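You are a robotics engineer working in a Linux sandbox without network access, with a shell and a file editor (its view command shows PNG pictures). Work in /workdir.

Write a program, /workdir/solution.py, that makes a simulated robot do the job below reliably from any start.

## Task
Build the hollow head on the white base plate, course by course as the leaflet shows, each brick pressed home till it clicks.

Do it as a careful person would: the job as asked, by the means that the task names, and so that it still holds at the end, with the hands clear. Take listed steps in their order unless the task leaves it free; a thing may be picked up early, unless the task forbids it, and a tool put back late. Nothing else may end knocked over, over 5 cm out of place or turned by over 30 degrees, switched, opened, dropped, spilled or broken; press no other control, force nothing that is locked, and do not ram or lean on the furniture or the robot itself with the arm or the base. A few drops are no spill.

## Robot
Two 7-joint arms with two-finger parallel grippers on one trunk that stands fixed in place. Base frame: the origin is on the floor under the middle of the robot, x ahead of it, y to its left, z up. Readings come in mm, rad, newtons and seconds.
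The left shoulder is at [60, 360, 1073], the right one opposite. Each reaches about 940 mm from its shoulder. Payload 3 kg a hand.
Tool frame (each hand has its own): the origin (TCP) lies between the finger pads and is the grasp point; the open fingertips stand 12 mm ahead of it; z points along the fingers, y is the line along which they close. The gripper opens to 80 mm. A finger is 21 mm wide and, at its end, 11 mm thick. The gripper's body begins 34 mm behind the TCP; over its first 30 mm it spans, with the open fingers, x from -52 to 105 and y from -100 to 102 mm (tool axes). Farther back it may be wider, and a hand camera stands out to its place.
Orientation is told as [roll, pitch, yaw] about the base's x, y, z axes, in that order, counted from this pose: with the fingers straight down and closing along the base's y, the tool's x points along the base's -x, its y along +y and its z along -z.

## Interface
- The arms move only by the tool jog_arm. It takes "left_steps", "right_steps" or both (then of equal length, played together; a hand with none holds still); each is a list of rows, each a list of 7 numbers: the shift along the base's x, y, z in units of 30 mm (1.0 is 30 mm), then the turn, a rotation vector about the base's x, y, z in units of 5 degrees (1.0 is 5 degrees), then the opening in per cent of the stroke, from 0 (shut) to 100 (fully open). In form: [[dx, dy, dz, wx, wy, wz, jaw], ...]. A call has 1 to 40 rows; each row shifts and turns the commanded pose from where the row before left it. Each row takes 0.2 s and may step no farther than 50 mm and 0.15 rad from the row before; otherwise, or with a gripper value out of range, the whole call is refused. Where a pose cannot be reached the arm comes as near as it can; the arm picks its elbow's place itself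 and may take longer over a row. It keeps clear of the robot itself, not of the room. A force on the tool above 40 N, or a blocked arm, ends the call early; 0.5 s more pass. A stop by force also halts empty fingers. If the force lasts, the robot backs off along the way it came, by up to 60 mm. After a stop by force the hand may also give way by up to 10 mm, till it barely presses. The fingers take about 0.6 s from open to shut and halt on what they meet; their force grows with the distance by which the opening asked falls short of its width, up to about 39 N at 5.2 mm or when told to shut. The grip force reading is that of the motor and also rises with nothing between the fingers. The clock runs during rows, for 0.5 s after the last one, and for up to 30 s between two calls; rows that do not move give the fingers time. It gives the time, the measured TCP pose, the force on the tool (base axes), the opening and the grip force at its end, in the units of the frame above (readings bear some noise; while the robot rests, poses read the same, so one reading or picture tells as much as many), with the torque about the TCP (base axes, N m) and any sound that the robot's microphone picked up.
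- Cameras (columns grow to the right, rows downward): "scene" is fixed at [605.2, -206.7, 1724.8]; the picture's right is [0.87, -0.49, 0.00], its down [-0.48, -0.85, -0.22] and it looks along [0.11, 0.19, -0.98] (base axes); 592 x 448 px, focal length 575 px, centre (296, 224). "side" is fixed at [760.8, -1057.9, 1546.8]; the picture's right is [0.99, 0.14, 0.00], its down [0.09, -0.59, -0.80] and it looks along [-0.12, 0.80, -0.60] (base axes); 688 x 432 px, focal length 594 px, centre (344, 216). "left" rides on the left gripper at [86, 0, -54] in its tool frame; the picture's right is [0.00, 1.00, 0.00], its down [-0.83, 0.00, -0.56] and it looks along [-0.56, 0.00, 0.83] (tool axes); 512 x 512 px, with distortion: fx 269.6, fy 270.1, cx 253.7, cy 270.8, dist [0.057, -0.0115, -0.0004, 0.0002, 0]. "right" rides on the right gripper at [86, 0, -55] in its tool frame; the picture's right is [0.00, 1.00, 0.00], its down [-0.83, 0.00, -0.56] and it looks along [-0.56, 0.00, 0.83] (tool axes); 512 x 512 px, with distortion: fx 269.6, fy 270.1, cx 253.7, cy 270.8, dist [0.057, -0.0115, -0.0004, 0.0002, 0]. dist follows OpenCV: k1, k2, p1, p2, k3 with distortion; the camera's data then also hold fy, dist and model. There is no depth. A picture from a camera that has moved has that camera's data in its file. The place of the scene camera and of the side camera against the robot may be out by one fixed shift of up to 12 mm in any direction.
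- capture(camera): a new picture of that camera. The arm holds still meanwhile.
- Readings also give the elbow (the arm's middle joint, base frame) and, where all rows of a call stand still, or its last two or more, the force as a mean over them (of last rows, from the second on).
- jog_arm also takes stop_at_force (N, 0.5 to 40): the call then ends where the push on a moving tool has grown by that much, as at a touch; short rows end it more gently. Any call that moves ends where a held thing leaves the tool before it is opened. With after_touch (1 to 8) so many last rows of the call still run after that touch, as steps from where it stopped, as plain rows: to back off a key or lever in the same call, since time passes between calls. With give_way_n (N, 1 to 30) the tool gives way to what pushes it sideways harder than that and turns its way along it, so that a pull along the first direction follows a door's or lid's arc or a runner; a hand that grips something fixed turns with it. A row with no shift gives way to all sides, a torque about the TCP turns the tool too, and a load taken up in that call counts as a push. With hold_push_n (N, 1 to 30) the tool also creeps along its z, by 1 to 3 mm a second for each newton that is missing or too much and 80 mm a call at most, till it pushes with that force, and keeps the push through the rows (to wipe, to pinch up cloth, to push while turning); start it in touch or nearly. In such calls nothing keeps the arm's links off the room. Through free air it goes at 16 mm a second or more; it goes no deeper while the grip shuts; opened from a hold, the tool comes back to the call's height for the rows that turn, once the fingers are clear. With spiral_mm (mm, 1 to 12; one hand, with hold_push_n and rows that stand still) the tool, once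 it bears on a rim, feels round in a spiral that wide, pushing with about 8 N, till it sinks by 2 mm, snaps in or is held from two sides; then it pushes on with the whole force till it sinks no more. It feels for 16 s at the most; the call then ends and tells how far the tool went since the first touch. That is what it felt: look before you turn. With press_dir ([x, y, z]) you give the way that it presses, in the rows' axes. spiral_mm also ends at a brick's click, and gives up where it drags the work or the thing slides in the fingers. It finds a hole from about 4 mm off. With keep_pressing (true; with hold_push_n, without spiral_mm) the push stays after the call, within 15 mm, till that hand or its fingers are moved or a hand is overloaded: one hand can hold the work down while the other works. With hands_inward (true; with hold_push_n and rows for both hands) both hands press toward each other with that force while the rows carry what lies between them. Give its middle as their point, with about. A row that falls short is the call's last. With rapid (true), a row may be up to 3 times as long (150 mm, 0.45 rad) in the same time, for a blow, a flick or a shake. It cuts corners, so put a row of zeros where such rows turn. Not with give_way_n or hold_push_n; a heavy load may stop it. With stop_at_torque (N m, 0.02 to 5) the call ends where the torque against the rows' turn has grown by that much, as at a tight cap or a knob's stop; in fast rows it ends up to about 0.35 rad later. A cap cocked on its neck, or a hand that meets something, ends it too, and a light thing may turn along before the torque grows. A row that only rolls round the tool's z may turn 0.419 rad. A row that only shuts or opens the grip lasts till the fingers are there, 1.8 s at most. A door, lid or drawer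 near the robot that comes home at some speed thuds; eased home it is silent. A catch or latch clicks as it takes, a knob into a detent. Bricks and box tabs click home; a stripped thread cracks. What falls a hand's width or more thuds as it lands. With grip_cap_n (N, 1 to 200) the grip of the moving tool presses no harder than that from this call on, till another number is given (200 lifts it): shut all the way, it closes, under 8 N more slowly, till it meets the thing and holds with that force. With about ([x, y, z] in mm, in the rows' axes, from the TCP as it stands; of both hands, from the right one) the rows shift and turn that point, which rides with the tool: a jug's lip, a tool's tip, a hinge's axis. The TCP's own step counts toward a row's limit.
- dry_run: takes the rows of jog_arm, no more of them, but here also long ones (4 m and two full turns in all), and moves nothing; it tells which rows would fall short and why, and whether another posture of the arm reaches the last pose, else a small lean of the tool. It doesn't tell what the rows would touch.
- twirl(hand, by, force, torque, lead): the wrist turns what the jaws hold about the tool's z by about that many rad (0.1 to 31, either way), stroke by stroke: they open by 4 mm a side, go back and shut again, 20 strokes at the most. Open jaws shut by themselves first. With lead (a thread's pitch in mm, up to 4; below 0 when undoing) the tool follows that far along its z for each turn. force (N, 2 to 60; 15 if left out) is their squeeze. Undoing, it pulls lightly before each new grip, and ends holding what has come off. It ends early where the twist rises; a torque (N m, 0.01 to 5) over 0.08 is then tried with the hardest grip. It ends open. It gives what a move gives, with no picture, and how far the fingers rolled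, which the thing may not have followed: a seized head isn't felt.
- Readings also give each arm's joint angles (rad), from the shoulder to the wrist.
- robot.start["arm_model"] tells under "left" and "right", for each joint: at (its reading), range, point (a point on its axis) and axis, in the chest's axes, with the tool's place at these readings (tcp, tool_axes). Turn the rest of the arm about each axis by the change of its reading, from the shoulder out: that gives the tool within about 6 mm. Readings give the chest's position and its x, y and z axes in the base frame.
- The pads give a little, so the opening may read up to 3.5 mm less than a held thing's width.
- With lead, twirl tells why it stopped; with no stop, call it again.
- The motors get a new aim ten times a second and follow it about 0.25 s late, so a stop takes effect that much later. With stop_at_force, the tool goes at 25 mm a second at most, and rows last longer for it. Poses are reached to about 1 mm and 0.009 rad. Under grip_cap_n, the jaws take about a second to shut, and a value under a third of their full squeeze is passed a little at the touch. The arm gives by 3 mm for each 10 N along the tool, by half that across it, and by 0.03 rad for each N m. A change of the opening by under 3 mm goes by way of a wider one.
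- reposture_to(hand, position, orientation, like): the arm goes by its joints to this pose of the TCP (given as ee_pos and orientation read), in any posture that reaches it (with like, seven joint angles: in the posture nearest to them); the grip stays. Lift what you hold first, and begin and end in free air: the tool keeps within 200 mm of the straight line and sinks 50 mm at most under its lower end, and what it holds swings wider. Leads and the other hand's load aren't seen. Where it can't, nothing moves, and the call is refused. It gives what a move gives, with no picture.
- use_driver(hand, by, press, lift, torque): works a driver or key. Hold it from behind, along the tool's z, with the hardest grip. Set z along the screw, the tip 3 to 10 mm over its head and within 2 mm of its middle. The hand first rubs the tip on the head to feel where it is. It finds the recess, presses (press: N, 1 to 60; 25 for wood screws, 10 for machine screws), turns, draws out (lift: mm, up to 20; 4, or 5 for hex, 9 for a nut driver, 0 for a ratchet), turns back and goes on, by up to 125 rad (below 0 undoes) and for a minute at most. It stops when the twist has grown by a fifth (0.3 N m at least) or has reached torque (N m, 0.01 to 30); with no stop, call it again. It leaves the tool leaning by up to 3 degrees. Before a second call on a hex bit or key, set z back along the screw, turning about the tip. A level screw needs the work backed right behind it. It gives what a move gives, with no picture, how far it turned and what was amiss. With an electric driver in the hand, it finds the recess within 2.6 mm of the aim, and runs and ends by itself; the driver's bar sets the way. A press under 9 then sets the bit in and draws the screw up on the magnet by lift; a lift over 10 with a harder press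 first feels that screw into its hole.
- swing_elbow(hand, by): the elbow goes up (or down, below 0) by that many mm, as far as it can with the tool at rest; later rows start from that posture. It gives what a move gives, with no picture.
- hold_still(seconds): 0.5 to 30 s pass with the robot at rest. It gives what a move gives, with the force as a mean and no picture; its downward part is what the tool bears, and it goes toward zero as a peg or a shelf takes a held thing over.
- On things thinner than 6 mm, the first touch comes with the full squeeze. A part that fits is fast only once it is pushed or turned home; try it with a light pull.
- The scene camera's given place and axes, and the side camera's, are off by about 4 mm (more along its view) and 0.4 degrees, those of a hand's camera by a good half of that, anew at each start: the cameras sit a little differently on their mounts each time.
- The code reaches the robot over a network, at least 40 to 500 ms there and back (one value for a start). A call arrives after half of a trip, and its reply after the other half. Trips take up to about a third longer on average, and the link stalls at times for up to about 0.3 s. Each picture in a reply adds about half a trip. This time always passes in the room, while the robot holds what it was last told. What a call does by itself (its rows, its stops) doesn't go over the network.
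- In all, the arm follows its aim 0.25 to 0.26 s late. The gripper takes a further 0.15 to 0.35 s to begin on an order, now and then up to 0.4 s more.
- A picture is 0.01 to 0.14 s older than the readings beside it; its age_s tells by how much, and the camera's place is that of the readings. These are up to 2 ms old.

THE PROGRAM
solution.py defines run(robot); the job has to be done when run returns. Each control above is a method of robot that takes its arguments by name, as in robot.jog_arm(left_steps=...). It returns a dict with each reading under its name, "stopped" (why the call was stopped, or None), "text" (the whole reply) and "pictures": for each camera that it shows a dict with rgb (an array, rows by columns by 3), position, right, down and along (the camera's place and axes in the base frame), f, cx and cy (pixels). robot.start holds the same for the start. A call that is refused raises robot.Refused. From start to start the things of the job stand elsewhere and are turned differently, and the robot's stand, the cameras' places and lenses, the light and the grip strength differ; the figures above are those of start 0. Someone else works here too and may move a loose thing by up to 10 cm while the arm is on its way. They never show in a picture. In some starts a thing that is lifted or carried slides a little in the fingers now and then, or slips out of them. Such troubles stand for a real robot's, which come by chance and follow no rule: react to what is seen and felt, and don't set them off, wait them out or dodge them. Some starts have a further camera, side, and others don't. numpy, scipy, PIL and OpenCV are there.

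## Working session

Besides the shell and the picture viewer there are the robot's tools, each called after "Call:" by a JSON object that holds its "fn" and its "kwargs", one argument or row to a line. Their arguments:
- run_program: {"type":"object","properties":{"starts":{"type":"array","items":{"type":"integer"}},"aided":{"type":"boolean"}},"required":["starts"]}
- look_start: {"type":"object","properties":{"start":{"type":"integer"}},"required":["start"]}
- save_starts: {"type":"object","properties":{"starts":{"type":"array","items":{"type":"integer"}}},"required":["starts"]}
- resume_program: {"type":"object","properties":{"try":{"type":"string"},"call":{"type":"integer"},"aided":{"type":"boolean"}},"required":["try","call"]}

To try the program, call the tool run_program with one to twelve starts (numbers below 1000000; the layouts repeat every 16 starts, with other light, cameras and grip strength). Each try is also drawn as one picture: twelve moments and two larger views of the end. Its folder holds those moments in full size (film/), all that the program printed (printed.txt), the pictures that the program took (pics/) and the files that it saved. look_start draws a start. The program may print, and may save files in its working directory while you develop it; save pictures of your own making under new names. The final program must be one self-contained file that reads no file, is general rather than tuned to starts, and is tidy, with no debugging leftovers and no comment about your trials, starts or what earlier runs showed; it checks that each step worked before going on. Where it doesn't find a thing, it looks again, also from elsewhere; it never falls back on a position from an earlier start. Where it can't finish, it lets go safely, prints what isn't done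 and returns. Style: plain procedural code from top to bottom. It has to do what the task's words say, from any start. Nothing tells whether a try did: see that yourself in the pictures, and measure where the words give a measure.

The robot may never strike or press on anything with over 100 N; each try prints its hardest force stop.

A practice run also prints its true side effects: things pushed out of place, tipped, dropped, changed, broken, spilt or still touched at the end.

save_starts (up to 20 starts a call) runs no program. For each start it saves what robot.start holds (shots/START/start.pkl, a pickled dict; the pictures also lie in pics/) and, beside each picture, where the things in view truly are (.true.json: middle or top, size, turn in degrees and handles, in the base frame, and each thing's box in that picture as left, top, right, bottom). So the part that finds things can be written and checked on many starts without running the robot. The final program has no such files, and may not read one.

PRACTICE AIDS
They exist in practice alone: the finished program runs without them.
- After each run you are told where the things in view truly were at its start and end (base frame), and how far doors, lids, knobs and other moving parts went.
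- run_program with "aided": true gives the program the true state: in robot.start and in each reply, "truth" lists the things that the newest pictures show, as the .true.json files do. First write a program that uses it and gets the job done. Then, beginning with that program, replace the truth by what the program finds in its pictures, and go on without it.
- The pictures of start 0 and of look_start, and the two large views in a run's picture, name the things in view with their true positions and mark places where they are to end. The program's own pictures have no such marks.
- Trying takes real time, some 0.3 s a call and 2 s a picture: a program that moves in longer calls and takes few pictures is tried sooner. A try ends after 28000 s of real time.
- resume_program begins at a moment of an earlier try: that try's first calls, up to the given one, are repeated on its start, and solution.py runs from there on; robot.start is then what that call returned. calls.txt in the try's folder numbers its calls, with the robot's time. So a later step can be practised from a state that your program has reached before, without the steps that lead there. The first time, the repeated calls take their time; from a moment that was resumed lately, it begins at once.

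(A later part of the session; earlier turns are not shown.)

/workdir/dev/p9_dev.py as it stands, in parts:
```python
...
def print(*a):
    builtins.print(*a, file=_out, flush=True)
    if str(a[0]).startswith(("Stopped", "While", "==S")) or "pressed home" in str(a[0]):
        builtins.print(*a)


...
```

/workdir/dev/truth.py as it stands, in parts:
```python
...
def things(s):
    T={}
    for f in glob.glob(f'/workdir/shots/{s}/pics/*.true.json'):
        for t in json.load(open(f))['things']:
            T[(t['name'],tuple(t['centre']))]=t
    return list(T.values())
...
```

```bash
cd /workdir/dev; cat p5_build.py
```

```text
# ---------------------------------------------------------------- taking bricks

def build_grips(job, part, along, height):
    """The grips, with the fingers straight down and across the brick, from which a part can be set."""
    return [SimpleNamespace(hand=job.hand, width=2 * PITCH, spare=6, pose=level(0, 0, 0, turn) @ pose((along, 0, height)))
            for turn in np.arange(0, 6, np.pi / 2 if part.length == 2 else np.pi)]


def fetch_grips(job, length):
    """All grips that will do to carry a brick elsewhere, the surest first."""
    grips = []
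    for hand, quarter, tilt, skew, shift in itertools.product(HANDS, range(4), (0, 12, -12, 22, 30, 37), (0, 18, -18), (0, 1, -1)):
        wide, long = np.array((length, 2) if quarter % 2 else (2, length)) * PITCH
        lean, askew = np.radians(tilt), np.radians(skew)
        place = (level(0, 0, 0, quarter * np.pi / 2) @ level(shift * (long / 2 - 5), 0, 0, askew)
                 @ pose((0, 0, 3 + FINGERTIP * np.cos(lean) + 10.5 * abs(np.sin(lean))), (0, lean, 0)))
        cost = abs(tilt) + 2 * abs(skew) + 14 * abs(shift) + wide / 4 + 20 * (hand != job.hand)
        grips.append((cost, SimpleNamespace(hand=hand, width=wide + 22 * abs(np.sin(askew)), spare=0, pose=place)))
    return [grip for _, grip in sorted(grips, key=lambda pair: pair[0])]


def choose_grip(job, brick, grips):
    """The first grip for which there is reach and room, with the opening to go down with, or None."""
    for grip in grips:
        place = brick.pose @ grip.pose
        if min(leeway(job, grip.hand, raised(place, by)) for by in (0, CRUISE - LOW_GRIP)) > grip.spare:
            for play in (18, 12, 7):
                if finger_room(job, place, grip.width + play, brick) > (2.5 if play > 7 else 1):
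                    return grip, grip.width + play
    return None


def holds(job, hand):
    return job.opening[hand] == 0 and job.reading[hand + "_opening"] > 6


def pick(job, brick, grips):
    """Looks at a brick from close by, grips it and takes it off the list; tells whether the hand holds it."""
    grips = sorted(grips, key=lambda grip: grip.spare and abs(wrapped(
        yaw_of(brick.pose @ grip.pose) - bearing(job, grip.hand, brick.pose))))
    grip, job.opening[grip.hand] = choose_grip(job, brick, grips)
    seen = inspect(job, brick, grip.hand, raised(brick.pose @ grip.pose, CRUISE - LOW_GRIP))
    if seen is None or (seen.colour, seen.length) != (brick.colour, brick.length):
        return False
    period = np.pi / 2 if seen.length == 2 else np.pi
    seen.pose = level(*seen.pose[:3, 3], yaw_of(brick.pose) + wrapped(yaw_of(seen.pose) - yaw_of(brick.pose), period))
    choice = choose_grip(job, seen, grips)
    if choice is None:
        return False
    grip, opening = choice
    hand, place = grip.hand, seen.pose @ grip.pose
    job.opening[hand] = opening
    if reach_with(job, hand, raised(place, CRUISE - LOW_GRIP)) and feel_to(job, hand, place):
        settle(job, hand, place, 1.0)
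        if grip.width - 11 < set_jaws(job, hand, 0) < grip.width + 3:
            job.loose = [other for other in job.loose if other is not seen]
            job.load = SimpleNamespace(hand=hand, brick=seen, pose=inv(tool(job, hand)) @ seen.pose)
            print("  gripped", hand, opening, job.reading[hand + "_opening"], job.reading[hand + "_grip_force"], job.load.pose[:3, 3])  #DBG
            return True
        print("  missed", job.reading[hand + "_opening"])  #DBG
        set_jaws(job, hand, opening)
    lift(job, hand)
    return False


def on_table(job, point):
    """Whether a point lies between the places where the bricks and the plate lay."""
    return cv2.pointPolygonTest(job.ground, tuple(point[:2]), True) > 10


def free_spots(job, near):
    """Places on the table between the bricks and the plate, the roomy and near ones first."""
    low, high = job.ground.min(0), job.ground.max(0)
    spots = grid(np.arange(low[0], high[0], 12), np.arange(low[1], high[1], 12), [job.table])
    spots = spots[[on_table(job, spot) for spot in spots]]
    room = thing_gaps(job, spots)
    costs = norm(spots - near, axis=1) + 12 * (55 - room).clip(0)
    return [spots[index] for index in np.argsort(costs) if room[index] > 30]


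def resting_places(job):
    """Poses on the table at which the held brick can be let go and be taken by the builder; last, where it came from."""
    hand, brick, held = job.load.hand, job.load.brick, job.load.pose
    here, opening = tool(job, hand), job.reading[hand + "_opening"] + 12
    facing = yaw_of(here @ held) - bearing(job, hand, here)
    grips = [build_grips(job, brick, along, LOW_GRIP) for along in (-8, 8)]
    for spot, turn in itertools.product(free_spots(job, (here @ held)[:3, 3]), (0, 0.7, -0.7, 1.4, -1.4)):
        laid = SimpleNamespace(pose=level(*spot, bearing(job, hand, pose(spot)) + facing + turn))
        place = laid.pose @ inv(held)
        if (min(leeway(job, hand, raised(place, by)) for by in (0, CRUISE - LOW_GRIP)) > 5
                and leeway(job, job.hand, level(*spot + (0, 0, LOW_GRIP), bearing(job, job.hand, laid.pose))) > 20
                and finger_room(job, place, opening, None) > 2 and all(choose_grip(job, laid, some) for some in grips)):
            yield laid.pose
    yield brick.pose


def put_down(job):
    """Lays the held brick where the builder can take it, and goes elsewhere if something is in the way."""
    hand, brick, blocked = job.load.hand, job.load.brick, []
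    opening = job.reading[hand + "_opening"] + 12
    for rest in resting_places(job):
        if any(apart(rest, other) < 45 for other in blocked) and rest is not brick.pose:
            continue
        place = rest @ inv(job.load.pose)
        print("  put down at", rest[:3, 3])  #DBG
        if travel(job, hand, raised(place, CRUISE - LOW_GRIP)) and holds(job, hand):
            feel_to(job, hand, raised(place, 0.3))
        if tool(job, hand)[2, 3] - place[2, 3] < 7 or not holds(job, hand):
            break
        blocked.append(rest)
    if holds(job, hand):
        brick.pose = rest
        job.loose.append(brick)
    set_jaws(job, hand, opening)
    job.load = None
    lift(job, hand)


def take(job, part, along, height):
    """Gets a brick for a part into the builder's fingers, by way of a free spot if need be."""
    grips, other_grips, searches = build_grips(job, part, along, height), fetch_grips(job, part.length), 0
    for _ in range(14):
        if not listed(job, part):
            if searches == 3:
                break
            print("  sweep")  #DBG
            search(job, part)
            searches += 1
        ready = next((brick for brick in listed(job, part) if choose_grip(job, brick, grips)), None)
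        if ready:
            if pick(job, ready, grips):
                return
            continue
        for brick in listed(job, part)[:1]:
            if choose_grip(job, brick, other_grips) is None:
                print("  no grip for", brick.pose[:2, 3])  #DBG
                job.loose = [other for other in job.loose if other is not brick]
            elif pick(job, brick, other_grips):
                put_down(job)
    raise Trouble(f"no {part.colour} 2 x {part.length} brick could be taken")


# ---------------------------------------------------------------- setting bricks

def neighbour_sides(job, part):
    """For each brick of its course that a part touches, the direction away from it in the plate's frame."""
    def half(other):
        return abs(seat_of(other)[:2, :2]) @ brick_half(other.length)

    sides = []
    for other in job.built:
        offset = (seat_of(part) - seat_of(other))[:2, 3]
        gaps = abs(offset) - half(part) - half(other)
        if other.course == part.course and gaps.max() < 1:
            sides.append(np.sign(offset) * (gaps > 0))
    return sides


def refit_plate(job, view):
    """Brings the plate's pose up to date with a picture of the builder's; gives the pose as seen, or None."""
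    solids = [leaflet_solid(job.leaflet)]
    if job.load:
        solids.append(put(tool(job, job.hand) @ job.load.pose, brick_corners(job.load.brick.length)))
    edges = fit_plate(view, job.plate, np.array([5, 5, 1, 0.01, 0.01, 0.05]), job.built, solids)
    if edges is None:
        return None
    job.plate = level(*edges.pose[:2, 3], job.plate[2, 3], yaw_of(edges.pose))
    return edges.pose


def sight(job, part):
    """Finds the plate anew and measures the held brick; tells whether it still lies as it was gripped."""
    hand, doubts = job.hand, 0
    for ahead, aside in ((50, 0), (30, 35), (30, -35), (0, 0), (60, 30), (10, -20)):
        yaw = yaw_of(job.plate @ seat_of(part) @ inv(job.load.pose))
        place = view_pose(job, ahead, CRUISE - PLATE_THICK, yaw, aside=aside)
        there = leeway(job, hand, place) > 0 and travel(job, hand, place)
        if not holds(job, hand) or doubts == 2:
            break
        if not there:
            continue
        view = look(job, hand)
        if refit_plate(job, view) is None:
            find_plate_again(job)
            continue
        shift = near_end(view, tool(job, hand) @ job.load.pose, part.length)
        print("  plate", job.plate[:2, 3], np.degrees(yaw_of(job.plate)).round(2), "end", shift)  #DBG
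        if shift is not None and abs(shift) < 2:
            job.load.pose = job.load.pose @ pose((shift + job.bias[0], 0, 0))
            return leeway(job, hand, job.plate @ seat_of(part) @ inv(job.load.pose)) > -4
        doubts += 1
    return False


def seat_offset(job, part):
    """The held brick's shift and turn from its seat, as a new picture shows them, or None."""
    plate = refit_plate(job, look(job, job.hand))
    if plate is None or not holds(job, job.hand):
        return None
    off = step_between(plate @ seat_of(part), tool(job, job.hand) @ job.load.pose)
    print("    off", off[:3] @ tool(job, job.hand)[:3, :3], off[3:] * 1e3, force(job, job.hand), job.plate[:2, 3])  #DBG
    return off


def touch_beside(job, part, away, height):
    """Rests the held brick on studs beside its seat, which shows how high it lies in the fingers.

    Gives its offset from the seat, or None where it comes to rest at another height.
    """
    hand = job.hand
    goal = pose(away + (0, 0, height)) @ job.plate @ seat_of(part) @ inv(job.load.pose)
    if not travel(job, hand, raised(goal, job.table + CRUISE - goal[2, 3])) or not feel_to(job, hand, raised(goal, 2)):
        return None
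    for count in range(5):
        jog(job, hand, [np.array([0, 0, -0.5 if count else -1.5, 0, 0, 0])] * 2, 3)
        if force(job, hand)[2] > 1.2:
            break
    off = seat_offset(job, part)
    if off is None or abs(off[2] - height) > 1.3:
        return None
    ray = job.mount[:3, 3] - put(job.load.pose, (-brick_half(part.length)[0], 0, 0))
    cure = np.array([ray[0] / ray[2], 0, 1]) * (height - off[2])
    job.load.pose = pose(cure) @ job.load.pose
    off[:3] += tool(job, hand)[:3, :3] @ cure
    return off


def seek(job, part, off, height, sinks):
    """Lifts the held brick and lands it again round its seat, till it sinks under a height; gives its offset or None.

    The arm moves in steps coarser than the play of the studs, so this takes a few landings.
    """
    hand, aim = job.hand, None
    for along, across in SEEK:
        push = np.array([0, 0, GIVE * max(force(job, hand)[2], 0)])
        new_aim = tool(job, hand)[:3, :3] @ (along, across, 0) + (0, 0, height - 1.5)
        shift = new_aim - (off[:3] - push if aim is None else 0.4 * aim + 0.6 * (off[:3] - push))
        hop, aim = 1.6 + push[2], new_aim
        up, over = np.array([0, 0, 1, 0, 0, 0]), np.r_[shift[:2], 0, -0.6 * off[3:]]
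        if not jog(job, hand, [hop * up, 0 * up, over, 0 * up] + [(shift[2] - hop) / 2 * up] * 2, 3):
            return None
        off = seat_offset(job, part)
        if off is None or off[2] < height - sinks:
            return off
    return None


def press_on_top(job, part):
    """Presses a brick that lies loose on its place with the shut fingertips; tells whether it clicked."""
    hand = job.hand
    top = level(*(job.plate @ seat_of(part))[:3, 3] + (0, 0, COURSE + STUD + FINGERTIP), yaw_of(tool(job, hand)))
    job.goal = top  #DBG
    follow(job, hand, way_between(job, hand, tool(job, hand), raised(top, 8), 10))
    set_jaws(job, hand, 0)
    settle(job, hand, raised(top, 2.5), 0.7)
    return press(job, hand, 36)


def set_between(job, part):
    """Feeds a brick, held by its top, into the gap between two others and presses it home from above."""
    hand = job.hand
    off = touch_beside(job, part, 3.5 * job.plate[:3, 0], COURSE + STUD)
    off = None if off is None else seek(job, part, off, COURSE, 0.7)
    if off is None:
        return False
    place = raised(tool(job, hand), -off[2])
    feel_to(job, hand, raised(place, 3.2))
    seat_offset(job, part)  #DBG
    set_jaws(job, hand, 24)
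    job.load = None
    feel_to(job, hand, raised(place, -1))
    set_jaws(job, hand, 14.5)
    set_jaws(job, hand, 24)
    look(job, hand)  #DBG
    if press_on_top(job, part):
        return True
    raise Trouble("the brick between the eyes did not click")


def set_on_studs(job, part, away):
    """Sets the held brick on its studs and presses it home; tells whether it clicked.

    Where it slides in the fingers first, the fingertips press it from above. If that fails too, it is gripped again.
    """
    hand = job.hand
    off = touch_beside(job, part, 2.2 * job.plate[:3, :2] @ np.sign(away), STUD)
    off = None if off is None else seek(job, part, off, STUD, 0.2)
    job.goal = job.plate @ seat_of(part) @ inv(job.load.pose)  #DBG
    if off is None:
        return False
    place = tool(job, hand)
    clicked = press(job, hand, 36)
    set_jaws(job, hand, 22)
    if clicked or press_on_top(job, part):
        job.bias -= 0.4 * off[:3] @ place[:3, :2]
        print("  clicked; bias", job.bias)  #DBG
        job.load = None
        return True
    print("  regrip")  #DBG
    feel_to(job, hand, raised(tool(job, hand), 6))
    set_jaws(job, hand, 22)
    feel_to(job, hand, place)
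    set_jaws(job, hand, 0)
    return False


def find_plate_again(job):
    """Finds the plate from well above, once it has been moved."""
    for height in (190, 310):
        if search_from(job, height, [job.plate[2, 3]]) is not None:
            return
    raise Trouble("the base plate is gone")


def make_room(job):
    """Where the builder cannot get at all seats, drags the plate the shortest way to a place where it can."""
    if seat_leeway(job, job.hand, job.plate) > 0:
        return
    steps = np.arange(-120, 121, 12)
    grab = job.plate @ seat_of(job.built[-1]) @ pose((0, 0, COURSE)) if job.built else job.plate
    for shift in sorted(grid(steps, steps, [0]), key=norm)[1:]:
        if not on_table(job, job.plate[:3, 3] + shift) or seat_leeway(job, job.hand, pose(shift) @ job.plate) < 12:
            continue
        for hand, turn in itertools.product(sorted(HANDS, key=lambda hand: hand != job.hand), (0, 0.6, -0.6, 1.2, -1.2)):
            start = level(*grab[:3, 3] + (0, 0, STUD + FINGERTIP), bearing(job, hand, grab) + turn)
            if min(leeway(job, hand, pose(by) @ start) for by in ((0, 0, 0), (0, 0, 50), shift)) < 0:
                continue
            print("  make room", shift, hand, turn)  #DBG
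            job.opening[hand] = 0
            if reach_with(job, hand, raised(start, 30)) and feel_to(job, hand, raised(start, 2)):
                follow(job, hand, way_between(job, hand, tool(job, hand), raised(start, -3), 2), 2)
                print("  pressing", force(job, hand))  #DBG
                jog(job, hand, [np.r_[shift, 0, 0, 0] / 20] * 20)
            lift(job, hand)
            job.opening[hand] = 30
            job.plate = pose(shift) @ job.plate
            return find_plate_again(job)


def build(job, part):
    """Takes a brick for a part of the plan and sets it, with new tries where that fails."""
    hand, sides = job.hand, neighbour_sides(job, part)
    away = sum(sides) if sides else np.array([part.x, part.y])
    for _ in range(6):
        make_room(job)
        turn = max((0, np.pi), key=lambda turn: -abs(wrapped(yaw_of(job.plate @ seat_of(part)) + turn - bearing(job, hand, job.plate)))
                   + min(leeway(job, hand, job.plate @ seat_of(part) @ level(0, 0, LOW_GRIP, turn)), 0))
        take(job, part, part.grip * np.cos(turn), LOW_GRIP if away.any() else HIGH_GRIP)
        held = job.load.pose
        job.load.pose = pose((held[0, 3], job.bias[1], held[2, 3]), (0, turn_of(held @ level(0, 0, 0, -yaw_of(held)))[1], 0))
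        seat = SimpleNamespace(**{**vars(part), "way": part.way + np.degrees(turn)})
        for _ in range(2):
            if not sight(job, seat):
                break
            done = set_on_studs(job, seat, away) if away.any() else set_between(job, seat)
            lift(job, hand)
            if done:
                job.built.append(part)
                return
        if holds(job, hand):
            put_down(job)
        else:
            print("  lost it")  #DBG
            job.load = None
            set_jaws(job, hand, 40)
            note_bricks(job, look(job, hand))
    raise Trouble(f"a {part.colour} 2 x {part.length} brick would not click")


def run(robot):
    chest = pose(robot.start["chest position"])
    chest[:3, :3] = np.transpose(robot.start["chest axes"])
    job = SimpleNamespace(
        robot=robot, reading=robot.start, clicks=0, opening=dict.fromkeys(HANDS, STROKE), aim={},
        shoulder={hand: put(chest, robot.start["arm_model"][hand]["point"][1]) for hand in HANDS},
        hand=None, mount=None, lens=None, shifts={}, plate=None, table=0.0, leaflet=None, ground=[],
        loose=[], built=[], load=None, bias=np.zeros(2))
    DEV(job)  #DBG
    try:
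        survey(job) if not job.built and job.mount is None else None
        for part in PLAN[len(job.built):]:
            MARK(job, part)  #DBG
            build(job, part)
    except (Trouble, robot.Refused) as trouble:
        print(f"Stopped: {trouble}.")
    try:
        if job.load:
            put_down(job)
        for hand in HANDS:
            park(job, hand)
    except (Trouble, robot.Refused) as trouble:
        print(f"While clearing away: {trouble}.")
    MARK(job, None)  #DBG
    for part in PLAN[len(job.built):]:
        print(f"Not done: step {part.step}, {part.colour} 2 x {part.length} brick.")
    print(f"{len(job.built)} of {len(PLAN)} bricks are pressed home.")
```

```bash
cd /workdir/dev; cat ev.sh; cat p9_dev.py; cat lib.py; cat show.py; cat u7.py; ls /workdir/runs | tail -20; ls /workdir/runs/021_start13 | head -30
```

```text
#!/bin/bash
# ev.sh RUN : incidents per try
for r in /workdir/runs/$(printf %03d ${1%%_*})_start$( [[ $1 == *_* ]] && echo ${1##*_} || echo '*'); do echo "$(basename $r): $(grep -E "^== part|^   ! st|lost|missed|not there|no way|no grip|sweep|put down|make room|Stopped|While|regrip|short|pressed home|thud" $r/dbg.txt | sed -E 's/== part ([0-9]+).*/[\1]/; s/.*limit at 40.*click/F40c/; s/.*limit at 40.*/F40/; s/.*! stopped.*as was asked.*/touch/; s/ *put down.*/put/; s/ *short.*/short/; s/ *not there/gone/' | tr '\n' ' ' | sed -E 's/(\[[0-9]+\] )+(\[[0-9]+\] )/\2/g' | cut -c1-700)"; done


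import pickle, builtins, time
np.set_printoptions(linewidth=220, suppress=True, precision=2)
_lines = []
_out = open("dbg.txt", "w")


def print(*a):
    builtins.print(*a, file=_out, flush=True)
    if str(a[0]).startswith(("Stopped", "While", "==S")) or "pressed home" in str(a[0]):
        builtins.print(*a)


class Counter:
    def __init__(self, robot):
        self._r, self.n = robot, 0

    def __getattr__(self, name):
        f = getattr(self._r, name)
        if name in ("start", "Refused"):
            return f

        def call(*a, **k):
            self.n += 1
            if self.n - _last[0] > 260:
                _last[0] = self.n
                raise Trouble("dev: too many calls for one part")
            r = f(*a, **k)
            if name == "capture":
                _shots.append((self.n, k["camera"], {a: b for a, b in _job[0].reading.items() if a != "pictures"}, _job[0].mount, _job[0].lens))
                print("  picture", self.n, k["camera"])
            return r
        return call


_shots, _job, _last = [], [], [0]


def DEV(job):
    _job.append(job)
    job.robot = Counter(job.robot)
    if RESUME:
        for k, v in pickle.loads(bytes.fromhex(RESUME)).items():
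            setattr(job, k, v)


def MARK(job, part):
    if part is None:
        return pickle.dump(_shots, open("shots.pkl", "wb"))
    _last[0] = job.robot.n
    print("== part", len(job.built), part.colour, part.length, "call", job.robot.n, "t", job.reading["t"], "loose", len(job.loose), time.strftime("%H:%M:%S"))
    pickle.dump({k: v for k, v in vars(job).items() if k not in ("robot", "reading")}, open(f"state{len(job.built)}.pkl", "wb"))
    pickle.dump(_shots, open("shots.pkl", "wb"))
    if len(job.built) >= LIMIT:
        raise Trouble("limit")
import pickle,sys,json,glob,re
for _p in ('p1_head','p2_vision','p3_motion','p4_find','p5_build'): exec(open(f'/workdir/dev/{_p}.py').read())
np.set_printoptions(linewidth=200,suppress=True,precision=2)
def rundir(n):
    a,_,b=str(n).partition('_');return glob.glob(f'/workdir/runs/{int(a):03d}_start{b or "*"}')[0]
def files(run):
    F=sorted([f for f in glob.glob(f'{run}/pics/*.png') if not f.split('/')[-1].startswith('000')],key=lambda f:int(f.split('/')[-1].split('_')[0]))
    N=[int(m) for m in re.findall(r'picture (\d+)',open(f'{run}/dbg.txt').read())]
    return dict(zip(N[::-1],F[::-1])) if len(F)>len(N) else dict(zip(N,F))
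def picture(f):
    p=json.load(open(f[:-4]+'.json'));p['rgb']=cv2.imread(f)[...,::-1];return p
def shot(run,n):
    for k,c,r,m,l in pickle.load(open(f'{run}/shots.pkl','rb')):
        if k==n:
            v=make_view(picture(files(run)[n]));H=None
            if c in HANDS:
                H=tool(SimpleNamespace(reading=r),c);v.fingers=[put(H,s) for s in finger_solids(r[c+'_opening'])]
                if m is not None and norm((H@m)[:3,3]-v.camera[:3,3])<10: v.camera,v.lens=H@m,l
            return v,H,r
exec(open('/workdir/dev/lib.py').read())
# show.py run n n n ... [crop=x0,y0,w]
run=rundir(sys.argv[1]);F=files(run);crop=[a for a in sys.argv if a.startswith('crop=')];I=[]
for a in sys.argv[2:]:
    if a.isdigit():
        i=cv2.imread(F[int(a)])
        if crop: x,y,w=map(int,crop[0][5:].split(','));i=i[y:y+w,x:x+w]
        i=cv2.resize(i,(512,512),interpolation=cv2.INTER_CUBIC);cv2.putText(i,a,(5,25),0,.8,(0,0,255),2);I.append(i)
        if 'blue' in sys.argv: I.append(cv2.cvtColor(np.clip(i[...,0]*2.,0,255).astype('u1'),cv2.COLOR_GRAY2BGR))
c=min(len(I),4 if len(I) in(4,7,8) or len(I)>9 else 3)
I+=[I[0]*0]*(-len(I)%c)
cv2.imwrite('/workdir/view/a.png',np.vstack([np.hstack(I[k:k+c]) for k in range(0,len(I),c)]))
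exec(open('/workdir/dev/lib.py').read())
from truth import things
from collections import Counter
for a in sys.argv:
    if '=' in a: exec(a)
E_=[];M=[];miss=[];cnt=Counter()
for rn in [a for a in sys.argv[1:] if a[0].isdigit()]:
  rn,_,only=rn.partition(':')
  for run in ([rundir(rn)] if '_' in rn else glob.glob(f'/workdir/runs/{int(rn):03d}_*')):
    T=things(int(run.split('start')[1])%16)
    L=open(run+'/dbg.txt').read().split('\n')
    for i,l in enumerate(L[:-1]):
        if l.startswith('== part'): st=pickle.load(open(f'{run}/state{l.split()[2]}.pkl','rb'))
        if 'picture' in l and ('seen' in L[i+1] or 'not there' in L[i+1]):
            n=int(l.split()[1])
            if only and n!=int(only): continue
            view,H,r=shot(run,n);tag=f"{run.split('/')[-1].replace('_start','_').lstrip('0')}:{n}"
            solids=[plate_solid(st['plate']),leaflet_solid(st['leaflet'])]+built_solids(st['built'],st['plate'])
            under=H[:3,3]-H[:3,2]*60;B=search_bricks(view,740,solids);hit=False
            for b in B:
                m=min(T,key=lambda t:norm(t['centre'][:2]-b.pose[:2,3]));e=(b.pose[:2,3]-m['centre'][:2])@H[:2,:2]
                if b.grain<.9:
                    cnt[b.kind]+=1
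                    if norm(e)<8 and (m['size'][0]!=8*b.length or b.colour not in m['name']): print('WRONG',tag,b.colour,b.length,m['name'],b.kind,round(b.misfit,2),round(b.grain,2))
                    if norm(b.pose[:2,3]-under[:2])<25:
                        hit=True;M.append((round(float(b.misfit),2),tag,b.kind))
                        if norm(e)<3: E_.append(e)
            if not hit: miss.append(tag)
print(dict(cnt),'err',np.mean(E_,0),np.std(E_,0),'miss',miss);print(np.median([m[0] for m in M]),sorted(M)[-6:],[m for m in M if m[2][1]])
016_start6
017_start6
018_start6
019_start6
020_start12
020_start14
020_start3
020_start5
021_start0
021_start1
021_start10
021_start11
021_start13
021_start15
021_start2
021_start4
021_start6
021_start7
021_start8
021_start9
calls.txt
dbg.txt
film
film.png
pics
printed.txt
shots.pkl
solution.py
```

```bash
cd /workdir/dev; head -c 5000 /workdir/runs/021_start13/dbg.txt; echo ......; tail -n 30 /workdir/runs/021_start13/dbg.txt | cut -c1-500
```

```text
  picture 3 scene
  picture 4 side
   short [ -0.49 -91.19  -6.8    0.    -0.    -0.13] t: 16.2
left_ee_pos: [344.2, -259.1, 1059.8]
left_orientation: [-0.003, -0.003, -1.063]
left_ft_force: [1.1, -0.2, 1.0]
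left_ft_torque: [-0.04, 0.03, -0.02]
left_opening: 80.0
left_grip_force: 0.0
left_joint angles: [0.909, 0.436, 0.284, 1.515, -0.124, 1.206, 0.148]
left_elbow: [168.6, 184.4, 1326.5]
left hand out of reach, approached as far as the arm can: row 20 (row 20: the arm would meet the o
   short [  5.9  -81.8   -6.7    0.     0.     1.06] t: 17.4
left_ee_pos: [344.1, -259.1, 1059.7]
left_orientation: [-0.003, -0.003, -1.052]
left_ft_force: [0.4, 0.4, 0.2]
left_ft_torque: [-0.01, 0.01, -0.04]
left_opening: 80.0
left_grip_force: 0.1
left_joint angles: [0.909, 0.435, 0.283, 1.517, -0.124, 1.203, 0.159]
left_elbow: [168.6, 184.4, 1326.5]
left hand out of reach, approached as far as the arm can: row 1 (row 1: the arm would meet the othe
   short [-11.51 -88.72  -6.7    0.    -0.    -1.34] t: 18.6
left_ee_pos: [344.2, -259.1, 1059.7]
left_orientation: [-0.003, -0.003, -1.052]
left_ft_force: [-1.2, 0.8, 0.9]
left_ft_torque: [0.0, -0.02, -0.01]
left_opening: 80.0
left_grip_force: 0.0
left_joint angles: [0.909, 0.435, 0.283, 1.517, -0.124, 1.203, 0.159]
left_elbow: [168.6, 184.4, 1326.5]
left hand out of reach, approached as far as the arm can: row 1 (row 1: the arm would meet the othe
  picture 9 scene
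  picture 10 side
   short [  1.11 -92.29  -6.3   -0.     0.    -0.13] t: 33.5
left_ee_pos: [342.6, -258.0, 1059.3]
left_orientation: [0.005, 0.001, -1.056]
left_ft_force: [0.8, 1.3, -0.5]
left_ft_torque: [0.01, 0.0, -0.03]
left_opening: 80.0
left_grip_force: 0.1
left_joint angles: [0.941, 0.431, 0.25, 1.517, -0.117, 1.21, 0.154]
left_elbow: [167.1, 180.0, 1328.1]
left hand out of reach, approached as far as the arm can: row 20 (row 20: the arm would meet the other a
   short [  7.3  -83.1   -6.4   -0.01   0.     1.07] t: 34.7
left_ee_pos: [342.7, -257.8, 1059.4]
left_orientation: [0.005, 0.001, -1.056]
left_ft_force: [0.3, 1.0, 0.1]
left_ft_torque: [-0.01, -0.01, -0.01]
left_opening: 80.0
left_grip_force: 0.0
left_joint angles: [0.939, 0.431, 0.25, 1.518, -0.115, 1.208, 0.154]
left_elbow: [163.0, 184.5, 1327.2]
left hand out of reach, approached as far as the arm can: row 1 (row 1: the arm would meet the other 
   short [-10.91 -89.02  -6.1   -0.     0.01  -1.33] t: 35.9
left_ee_pos: [343.6, -258.8, 1059.1]
left_orientation: [0.005, 0.002, -1.065]
left_ft_force: [0.3, 0.8, 0.1]
left_ft_torque: [-0.02, 0.0, 0.01]
left_opening: 80.0
left_grip_force: 0.0
left_joint angles: [0.939, 0.435, 0.25, 1.513, -0.117, 1.21, 0.145]
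left_elbow: [163.8, 182.1, 1326.6]
left hand out of reach, approached as far as the arm can: row 1 (row 1: the arm would meet the other arm;
  picture 15 scene
  picture 16 side
   short [  1.81 -89.79  -3.8   -0.    -0.    -0.12] t: 51.2
left_ee_pos: [341.9, -260.5, 1056.8]
left_orientation: [-0.003, 0.002, -1.07]
left_ft_force: [0.0, -0.4, 0.5]
left_ft_torque: [-0.01, 0.01, 0.04]
left_opening: 80.0
left_grip_force: 0.1
left_joint angles: [0.937, 0.438, 0.253, 1.513, -0.11, 1.204, 0.14]
left_elbow: [165.6, 181.5, 1322.8]
left hand out of reach, approached as far as the arm can: row 20 (row 20: the arm would meet the other 
   short [  7.8  -80.7   -3.9    0.    -0.     1.08] t: 52.4
left_ee_pos: [342.2, -260.2, 1056.9]
left_orientation: [-0.005, 0.0, -1.068]
left_ft_force: [0.2, 0.2, -0.7]
left_ft_torque: [0.01, 0.02, -0.01]
left_opening: 80.0
left_grip_force: 0.0
left_joint angles: [0.937, 0.436, 0.253, 1.518, -0.11, 1.201, 0.14]
left_elbow: [165.5, 182.4, 1327.0]
left hand out of reach, approached as far as the arm can: row 1 (row 1: the arm would meet the other arm
   short [ -9.51 -87.62  -3.9   -0.    -0.01  -1.32] t: 53.7
left_ee_pos: [342.2, -260.2, 1056.9]
left_orientation: [-0.005, 0.0, -1.068]
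left_ft_force: [0.0, 0.0, 0.8]
left_ft_torque: [0.04, -0.01, 0.0]
left_opening: 80.0
left_grip_force: 0.0
left_joint angles: [0.937, 0.436, 0.253, 1.518, -0.11, 1.201, 0.14]
left_elbow: [165.5, 182.4, 1327.0]
left hand out of reach, approached as far as the arm can: row 1 (row 1: the arm would meet the other arm; 
Stopped: the base plate was not found.
Not done: step 2, yellow 2 x 4 brick.
Not done: step 2, black 2 x 4 brick.
Not done: step 3, black 2 x 4 brick.
Not done: step 3, black 2 x 4 brick.
Not done: step 4, black 2 x 6 brick.
Not done: step 4, black 2 x 6 brick.
Not done: step 5, black 2 x 6 brick.
Not done: step 5, black 2 x 6 brick.
Not done: step 6, black 2 x 4 brick.
Not done: step 6, black 2 x 4 brick.
Not done: step 6, black 2 x 4 brick.
Not done: step 7, yellow 2 x 2 brick.
Not done: step 7, yellow 2 x 2 brick.
Not done: step 7, black 2 x 2 brick.
Not done: step 8, black 2 x 4 brick.
Not done: step 8, black 2 x 4 brick.
Not done: step 9, yellow 2 x 3 brick.
Not done: step 9, yellow 2 x 3 brick.
0 of 18 bricks are pressed home.
......
   short [ -9.51 -87.62  -3.9   -0.    -0.01  -1.32] t: 53.7
left_ee_pos: [342.2, -260.2, 1056.9]
left_orientation: [-0.005, 0.0, -1.068]
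left_ft_force: [0.0, 0.0, 0.8]
left_ft_torque: [0.04, -0.01, 0.0]
left_opening: 80.0
left_grip_force: 0.0
left_joint angles: [0.937, 0.436, 0.253, 1.518, -0.11, 1.201, 0.14]
left_elbow: [165.5, 182.4, 1327.0]
left hand out of reach, approached as far as the arm can: row 1 (row 1: the arm would meet the other arm; 
Stopped: the base plate was not found.
Not done: step 2, yellow 2 x 4 brick.
Not done: step 2, black 2 x 4 brick.
Not done: step 3, black 2 x 4 brick.
Not done: step 3, black 2 x 4 brick.
Not done: step 4, black 2 x 6 brick.
Not done: step 4, black 2 x 6 brick.
Not done: step 5, black 2 x 6 brick.
Not done: step 5, black 2 x 6 brick.
Not done: step 6, black 2 x 4 brick.
Not done: step 6, black 2 x 4 brick.
Not done: step 6, black 2 x 4 brick.
Not done: step 7, yellow 2 x 2 brick.
Not done: step 7, yellow 2 x 2 brick.
Not done: step 7, black 2 x 2 brick.
Not done: step 8, black 2 x 4 brick.
Not done: step 8, black 2 x 4 brick.
Not done: step 9, yellow 2 x 3 brick.
Not done: step 9, yellow 2 x 3 brick.
0 of 18 bricks are pressed home.
```

View /workdir/runs/021_start13/film.png

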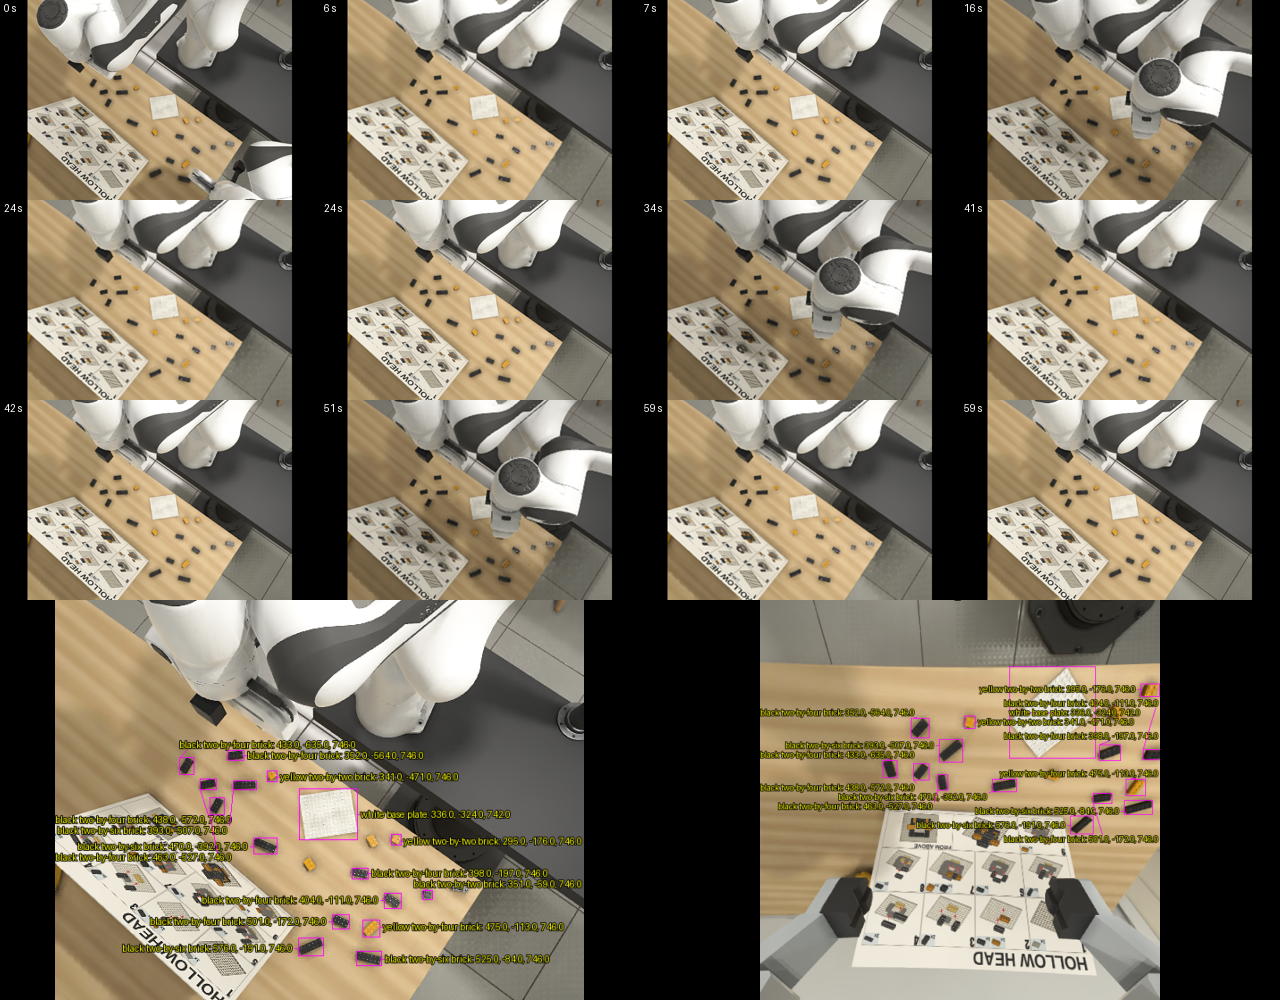

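```bash
cd /workdir/dev; cat truth.py; python3 - <<'E'
exec(open('/workdir/dev/lib.py').read())
from truth import things
for s in range(16):
    T=things(s)
    st=pickle.load(open(f'/workdir/shots/{s}/start.pkl','rb'))
    pl=[t for t in T if 'plate' in t['name']][0]
    lf=[t for t in T if 'leaf' in t['name']]
    B=np.array([t['centre'][:2] for t in T if 'brick' in t['name']])
    print(s,'plate',np.round(pl['centre']),pl.get('turn'),'leaf',[ (np.round(t['centre']),t.get('turn')) for t in lf],'bricks x',B[:,0].min().round(),B[:,0].max().round(),'y',B[:,1].min().round(),B[:,1].max().round(), 'chest',st['chest position'], list(st['pictures']))
print(T[0])
print(st['arm_model']['left'])
E
```

```text
import json,glob,pickle,numpy as np
def things(s):
    T={}
    for f in glob.glob(f'/workdir/shots/{s}/pics/*.true.json'):
        for t in json.load(open(f))['things']:
            T[(t['name'],tuple(t['centre']))]=t
    return list(T.values())
if __name__=='__main__':
    import cv2
    for s in range(16):
        T=things(s)
        SL=np.array([60,360]);SR=np.array([60,-360])
        d=lambda t:(np.linalg.norm(t['centre'][:2]-SL),np.linalg.norm(t['centre'][:2]-SR))
        pl=[t for t in T if 'plate' in t['name']][0]
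        B=[t for t in T if 'brick' in t['name']]
        def outline(t):
            a=np.radians(t['yaw']);R=np.array([[np.cos(a),-np.sin(a)],[np.sin(a),np.cos(a)]])
            u=np.linspace(-.5,.5,30);o=np.ones(30)*.5
            P=np.vstack([np.c_[u,o],np.c_[u,-o],np.c_[o,u],np.c_[-o,u]])*t['size'][:2]
            return P@R.T+t['centre'][:2]
        gap=lambda a,b:np.linalg.norm(outline(a)[:,None]-outline(b)[None],axis=2).min()
        print(s,'plate',np.round(d(pl)),'far',sorted(int(min(d(t))) for t in B)[-3:],'near',sorted(int(min(d(t))) for t in B)[0],'gaps',sorted(int(gap(a,b)) for i,a in enumerate(B) for b in B[:i])[:3],'to plate',sorted(int(gap(a,pl)) for a in B)[:2])
0 plate [ 637. -100.  742.] None leaf [] bricks x 417.0 843.0 y -309.0 179.0 chest [0.0, -0.0, 1072.9] ['scene', 'right', 'left', 'side']
1 plate [624. -20. 742.] None leaf [] bricks x 556.0 810.0 y -246.0 274.0 chest [0.0, -0.0, 1073.0] ['scene', 'right', 'left', 'side']
2 plate [676. 111. 742.] None leaf [] bricks x 403.0 871.0 y -205.0 403.0 chest [-0.0, -0.0, 1072.8] ['scene', 'right', 'left', 'side']
3 plate [541. -14. 742.] None leaf [] bricks x 288.0 829.0 y -226.0 283.0 chest [0.0, -0.1, 1072.9] ['scene', 'right', 'left', 'side']
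4 plate [512. 103. 742.] None leaf [] bricks x 341.0 744.0 y -157.0 386.0 chest [-0.0, 0.1, 1072.9] ['scene', 'right', 'left', 'side']
5 plate [524. -45. 742.] None leaf [] bricks x 363.0 816.0 y -257.0 256.0 chest [0.1, 0.1, 1073.1] ['scene', 'right', 'left', 'side']
6 plate [552. -12. 742.] None leaf [] bricks x 316.0 837.0 y -246.0 182.0 chest [-0.2, -0.1, 1073.0] ['scene', 'right', 'left', 'side']
7 plate [552.   0. 742.] None leaf [] bricks x 308.0 738.0 y -207.0 278.0 chest [0.2, 0.0, 1073.0] ['scene', 'right', 'left', 'side']
8 plate [654. -65. 742.] None leaf [] bricks x 501.0 816.0 y -265.0 241.0 chest [0.2, -0.2, 1073.0] ['scene', 'right', 'left', 'side']
9 plate [659. 127. 742.] None leaf [] bricks x 458.0 841.0 y -94.0 419.0 chest [-0.1, 0.1, 1072.9] ['scene', 'right', 'left', 'side']
10 plate [591. -85. 742.] None leaf [] bricks x 347.0 785.0 y -262.0 195.0 chest [-0.0, -0.2, 1072.9] ['scene', 'right', 'left', 'side']
11 plate [602.  28. 742.] None leaf [] bricks x 327.0 766.0 y -249.0 330.0 chest [-0.0, -0.1, 1073.1] ['scene', 'right', 'left', 'side']
12 plate [599.  47. 742.] None leaf [] bricks x 450.0 808.0 y -152.0 425.0 chest [0.1, 0.2, 1072.9] ['scene', 'right', 'left', 'side']
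13 plate [ 336. -324.  742.] None leaf [] bricks x 295.0 576.0 y -635.0 -59.0 chest [-0.1, -0.1, 1073.0] ['scene', 'right', 'left', 'side']
14 plate [561. -38. 742.] None leaf [] bricks x 376.0 802.0 y -161.0 248.0 chest [-0.1, -0.0, 1073.0] ['scene', 'right', 'left', 'side']
15 plate [570.  83. 742.] None leaf [] bricks x 446.0 868.0 y -141.0 387.0 chest [0.0, -0.0, 1072.8] ['scene', 'right', 'left', 'side']
{'name': 'white base plate', 'centre': [570.0, 83.0, 742.0], 'size': [112.0, 96.0, 5.0], 'yaw': 36.0, 'tilt': 0, 'foot_top_z': [740.0, 745.0], 'box': [46, 129, 164, 241]}
{'at': [0.06353, -0.20351, 0.09442, 2.32513, 0.02234, 1.01927, 0.14416], 'range': [[-2.86234, 2.86234], [-1.72788, 1.72788], [-2.86234, 2.86234], [0.10472, 3.03687], [-2.86234, 2.86234], [-0.57596, 3.12414], [-3.64774, 2.07694]], 'point': [[60.0, 360.0, 0.0], [60.0, 360.0, 0.0], [-3.8, 364.0, 309.5], [76.0, 351.2, 326.1], [442.2, 296.2, 195.1], [442.2, 296.2, 195.1], [529.3, 283.5, 88.1]], 'axis': [[0.0, 0.0, -1.0], [0.0634, 0.998, 0.0], [0.2018, -0.0128, -0.9794], [0.1552, 0.9877, 0.019], [-0.8429, 0.1224, 0.524], [0.1436, 0.9896, 0.0], [0.0, 0.0, 1.0]], 'slides': [False, False, False, False, False, False, False], 'tcp': [529.3, 283.5, -11.9], 'tool_axes': [[-1.0, 0.0, 0.0], [0.0, 1.0, 0.0], [0.0, 0.0, -1.0]]}
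```

```bash
cd /workdir/dev; ./ev.sh 21_2; grep -nE "not there|seen|sweep|no grip|put down|== part|picture" /workdir/runs/021_start2/dbg.txt | grep -B1 -A1 -E "not there|sweep|no grip" | cut -c1-120 | head -120
```

```text
021_start2: [0] short [2] short [8] short [9] put [10] put short [11] short [12] put short short [13] short [14] gone gone gone gone gone short gone short gone short gone   sweep short gone short gone short gone short gone short gone short gone short gone   sweep short short gone short short short put short short [15] gone gone   sweep short gone gone   sweep short short gone gone   sweep short short gone short gone Stopped: no black 2 x 4 brick could be taken. short 15 of 18 bricks are pressed home. 
464:  picture 443 right
465:   not there
466:  picture 445 right
467:   not there
468:  picture 447 right
469:   not there
470:  picture 449 right
471:   not there
472:  picture 451 right
473:   not there
475:  picture 453 right
476:   not there
478:  picture 455 right
479:   not there
481:  picture 457 right
482:   not there
483:  sweep
484:  picture 459 scene
--
487:  picture 462 right
488:   not there
490:  picture 464 right
491:   not there
493:  picture 466 right
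494:   not there
496:  picture 468 right
497:   not there
499:  picture 470 right
500:   not there
502:  picture 472 right
503:   not there
505:  picture 474 right
506:   not there
507:  sweep
520:  picture 476 scene
--
523:  picture 479 right
524:   not there
526:  picture 481 right
--
565:  picture 522 right
566:   not there
567:  picture 524 right
568:   not there
569:  sweep
570:  picture 526 scene
--
573:  picture 529 right
574:   not there
575:  picture 531 right
576:   not there
577:  sweep
579:  picture 533 scene
--
582:  picture 536 right
583:   not there
584:  picture 538 right
585:   not there
586:  sweep
588:  picture 540 scene
--
591:  picture 543 right
592:   not there
594:  picture 545 right
595:   not there
```

```bash
cd /workdir/dev; python3 show.py 21_2 443 445 447 449 451 462 522 524; python3 u7.py 21_2:443 VERB=1; python3 u7.py 21_2:522 VERB=1; sed -n 505,564p /workdir/runs/021_start2/dbg.txt | cut -c1-220
```

```text
fit 7 0 black 4 0.807705575554976
fit 3 0 black 4 0.7961711139877727
fit 3 1.5 black 4 1.1022913397911958
{(3, 1.5): 1, (3, 0): 1} err [0.02 1.65] [0. 0.] miss []
0.8 [(0.8, '21_2:443', (3, 0))] []
fit 7 0 black 4 1.0746924560035458
fit 3 0 black 4 1.056754044627489
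fit 3 1.5 black 4 1.201758993223165
{(3, 0): 1} err [-0.6   1.28] [0. 0.] miss []
1.06 [(1.06, '21_2:522', (3, 0))] []
  picture 474 right
   not there
  sweep
   short [ 1.   -5.3  -6.4   0.    0.01 -0.  ] t: 875.2
left_ee_pos: [337.8, 488.9, 1114.8]
left_orientation: [0.002, -0.002, -0.002]
left_ft_force: [0.2, 0.0, -0.1]
left_mean force: [0.13, 0.11, 0.07]
left_ft_torque: [-0.01, -0.03, -0.02]
left_opening: 0.0
left_grip_force: 23.5
left_joint angles: [0.194, -0.939, -0.496, 2.651, -0.403, 1.382, -0.037]
left_elbow: [-139.8, 440.5, 1319.9]
right_ee_pos: [339.0, -484.7, 1119.2]
right_orientation: [
  picture 476 scene
  picture 477 side
   short [-2.82 -4.15 -5.28 -0.    0.01 -0.01] 
  picture 479 right
   not there
   short [ 0.28 -2.85 -3.98 -0.    0.01 -0.  ] 
  picture 481 right
  seen black 4 [ 777.21 -112.03] 27.7 1.18
   short [ 0.71 -3.63 -4.38 -0.    0.   -0.  ] 
   short [-0.09 -1.73 -3.58 -0.    0.   -0.  ] 
   settled 3 [-0.69 -0.13  0.52] [-0.38 -3.59  4.33]
  gripped right 34.0 14.7 30.2 [ -0.66   0.09 -14.68]
  put down at [715.15 -48.54 739.92]
   short [ 3.4  -1.9  -0.08 -0.    0.   -0.  ] 
   short [ 3.6  -3.4   0.3   0.01  0.    0.  ] 
  picture 494 left
  seen black 4 [716.53 -47.31] 34.5 0.48
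   settled 1 [-0.07  0.69 -0.38] [-1.65 -1.13  0.14]
  gripped left 34.0 14.6 30.2 [  0.25   0.63 -16.18]
  picture 500 left
   plate [-1.34  0.37 -0.19] [ 0.79 -0.29 -5.2 ] [1.   1.   1.   1.   0.74] 312 0.19
  plate [671.53 113.39] -43.76 end -0.1000000000000032
  picture 504 left
   plate [-0.14 -0.08 -0.21] [-3.    0.52 -0.83] [1.   1.   1.   0.   0.99] 248 0.24
    off [ 0.09 -1.88  1.63] [-0.98 -3.93  3.51] [ 0.03 -0.76  1.83] [671.37 113.42]
  picture 506 left
   plate [-0.66 -0.15 -0.13] [-0.93 -0.23 -3.32] [1.   1.   1.   0.   0.99] 250 0.2
    off [1.74 0.22 1.77] [-1.28 -1.23  6.83] [-1.08  0.5   4.75] [670.79 113.77]
  picture 508 left
   plate [-0.25  0.01 -0.07] [-3.06  0.44 -0.61] [1.   1.   1.   0.   0.99] 249 0.19
    off [ 1.2  -0.2   1.76] [-0.94 -2.49 -1.56] [-0.44  0.09  4.25] [670.62 113.95]
  picture 510 left
   plate [ 0.62 -0.09 -0.2 ] [-2.87  0.29 -2.61] [1.   1.   1.   0.   0.99] 248 0.17
    off [-0.27 -0.02  1.5 ] [-0.97 -2.25  1.05] [-0.26  0.2   0.43] [671.   113.46]
  picture 512 left
   plate [ 0.48  0.67 -0.05] [-3.32  1.8   1.66] [1.   1.   1.   0.   0.99] 247 0.2
    off [-0.26 -0.05  1.43] [-3.95  4.09  1.4 ] [-0.65  0.32  3.57] [671.81 113.6 ]
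    press [-1.19  0.53 -4.  ] [-0.32  0.06  1.47] [-4.98  2.04  1.37] [0.83 2.2  8.72]
    press [-2.17  1.35 -8.  ] [-0.24  0.13  1.37] [-4.98  2.04  1.37] [-0.24 -0.28 15.56]
    press [ -3.3    1.79 -12.  ] [-0.24  0.13  1.17] [-6.47  6.26  1.38] [ 0.25 -0.54 22.26]
   ! None click
    press [ -4.36   2.2  -16.  ] [-0.53 -0.01 -0.33] [-8.51  1.27  1.36] [ 2.97 -1.38 26.19]
    eased [-1.39 -0.7  -0.03] [-0.04  0.04  1.09]
  clicked; bias [-0.05  0.13]
== part 15 black 4 call 519 t 957.0 loose 3 13:33:07
```

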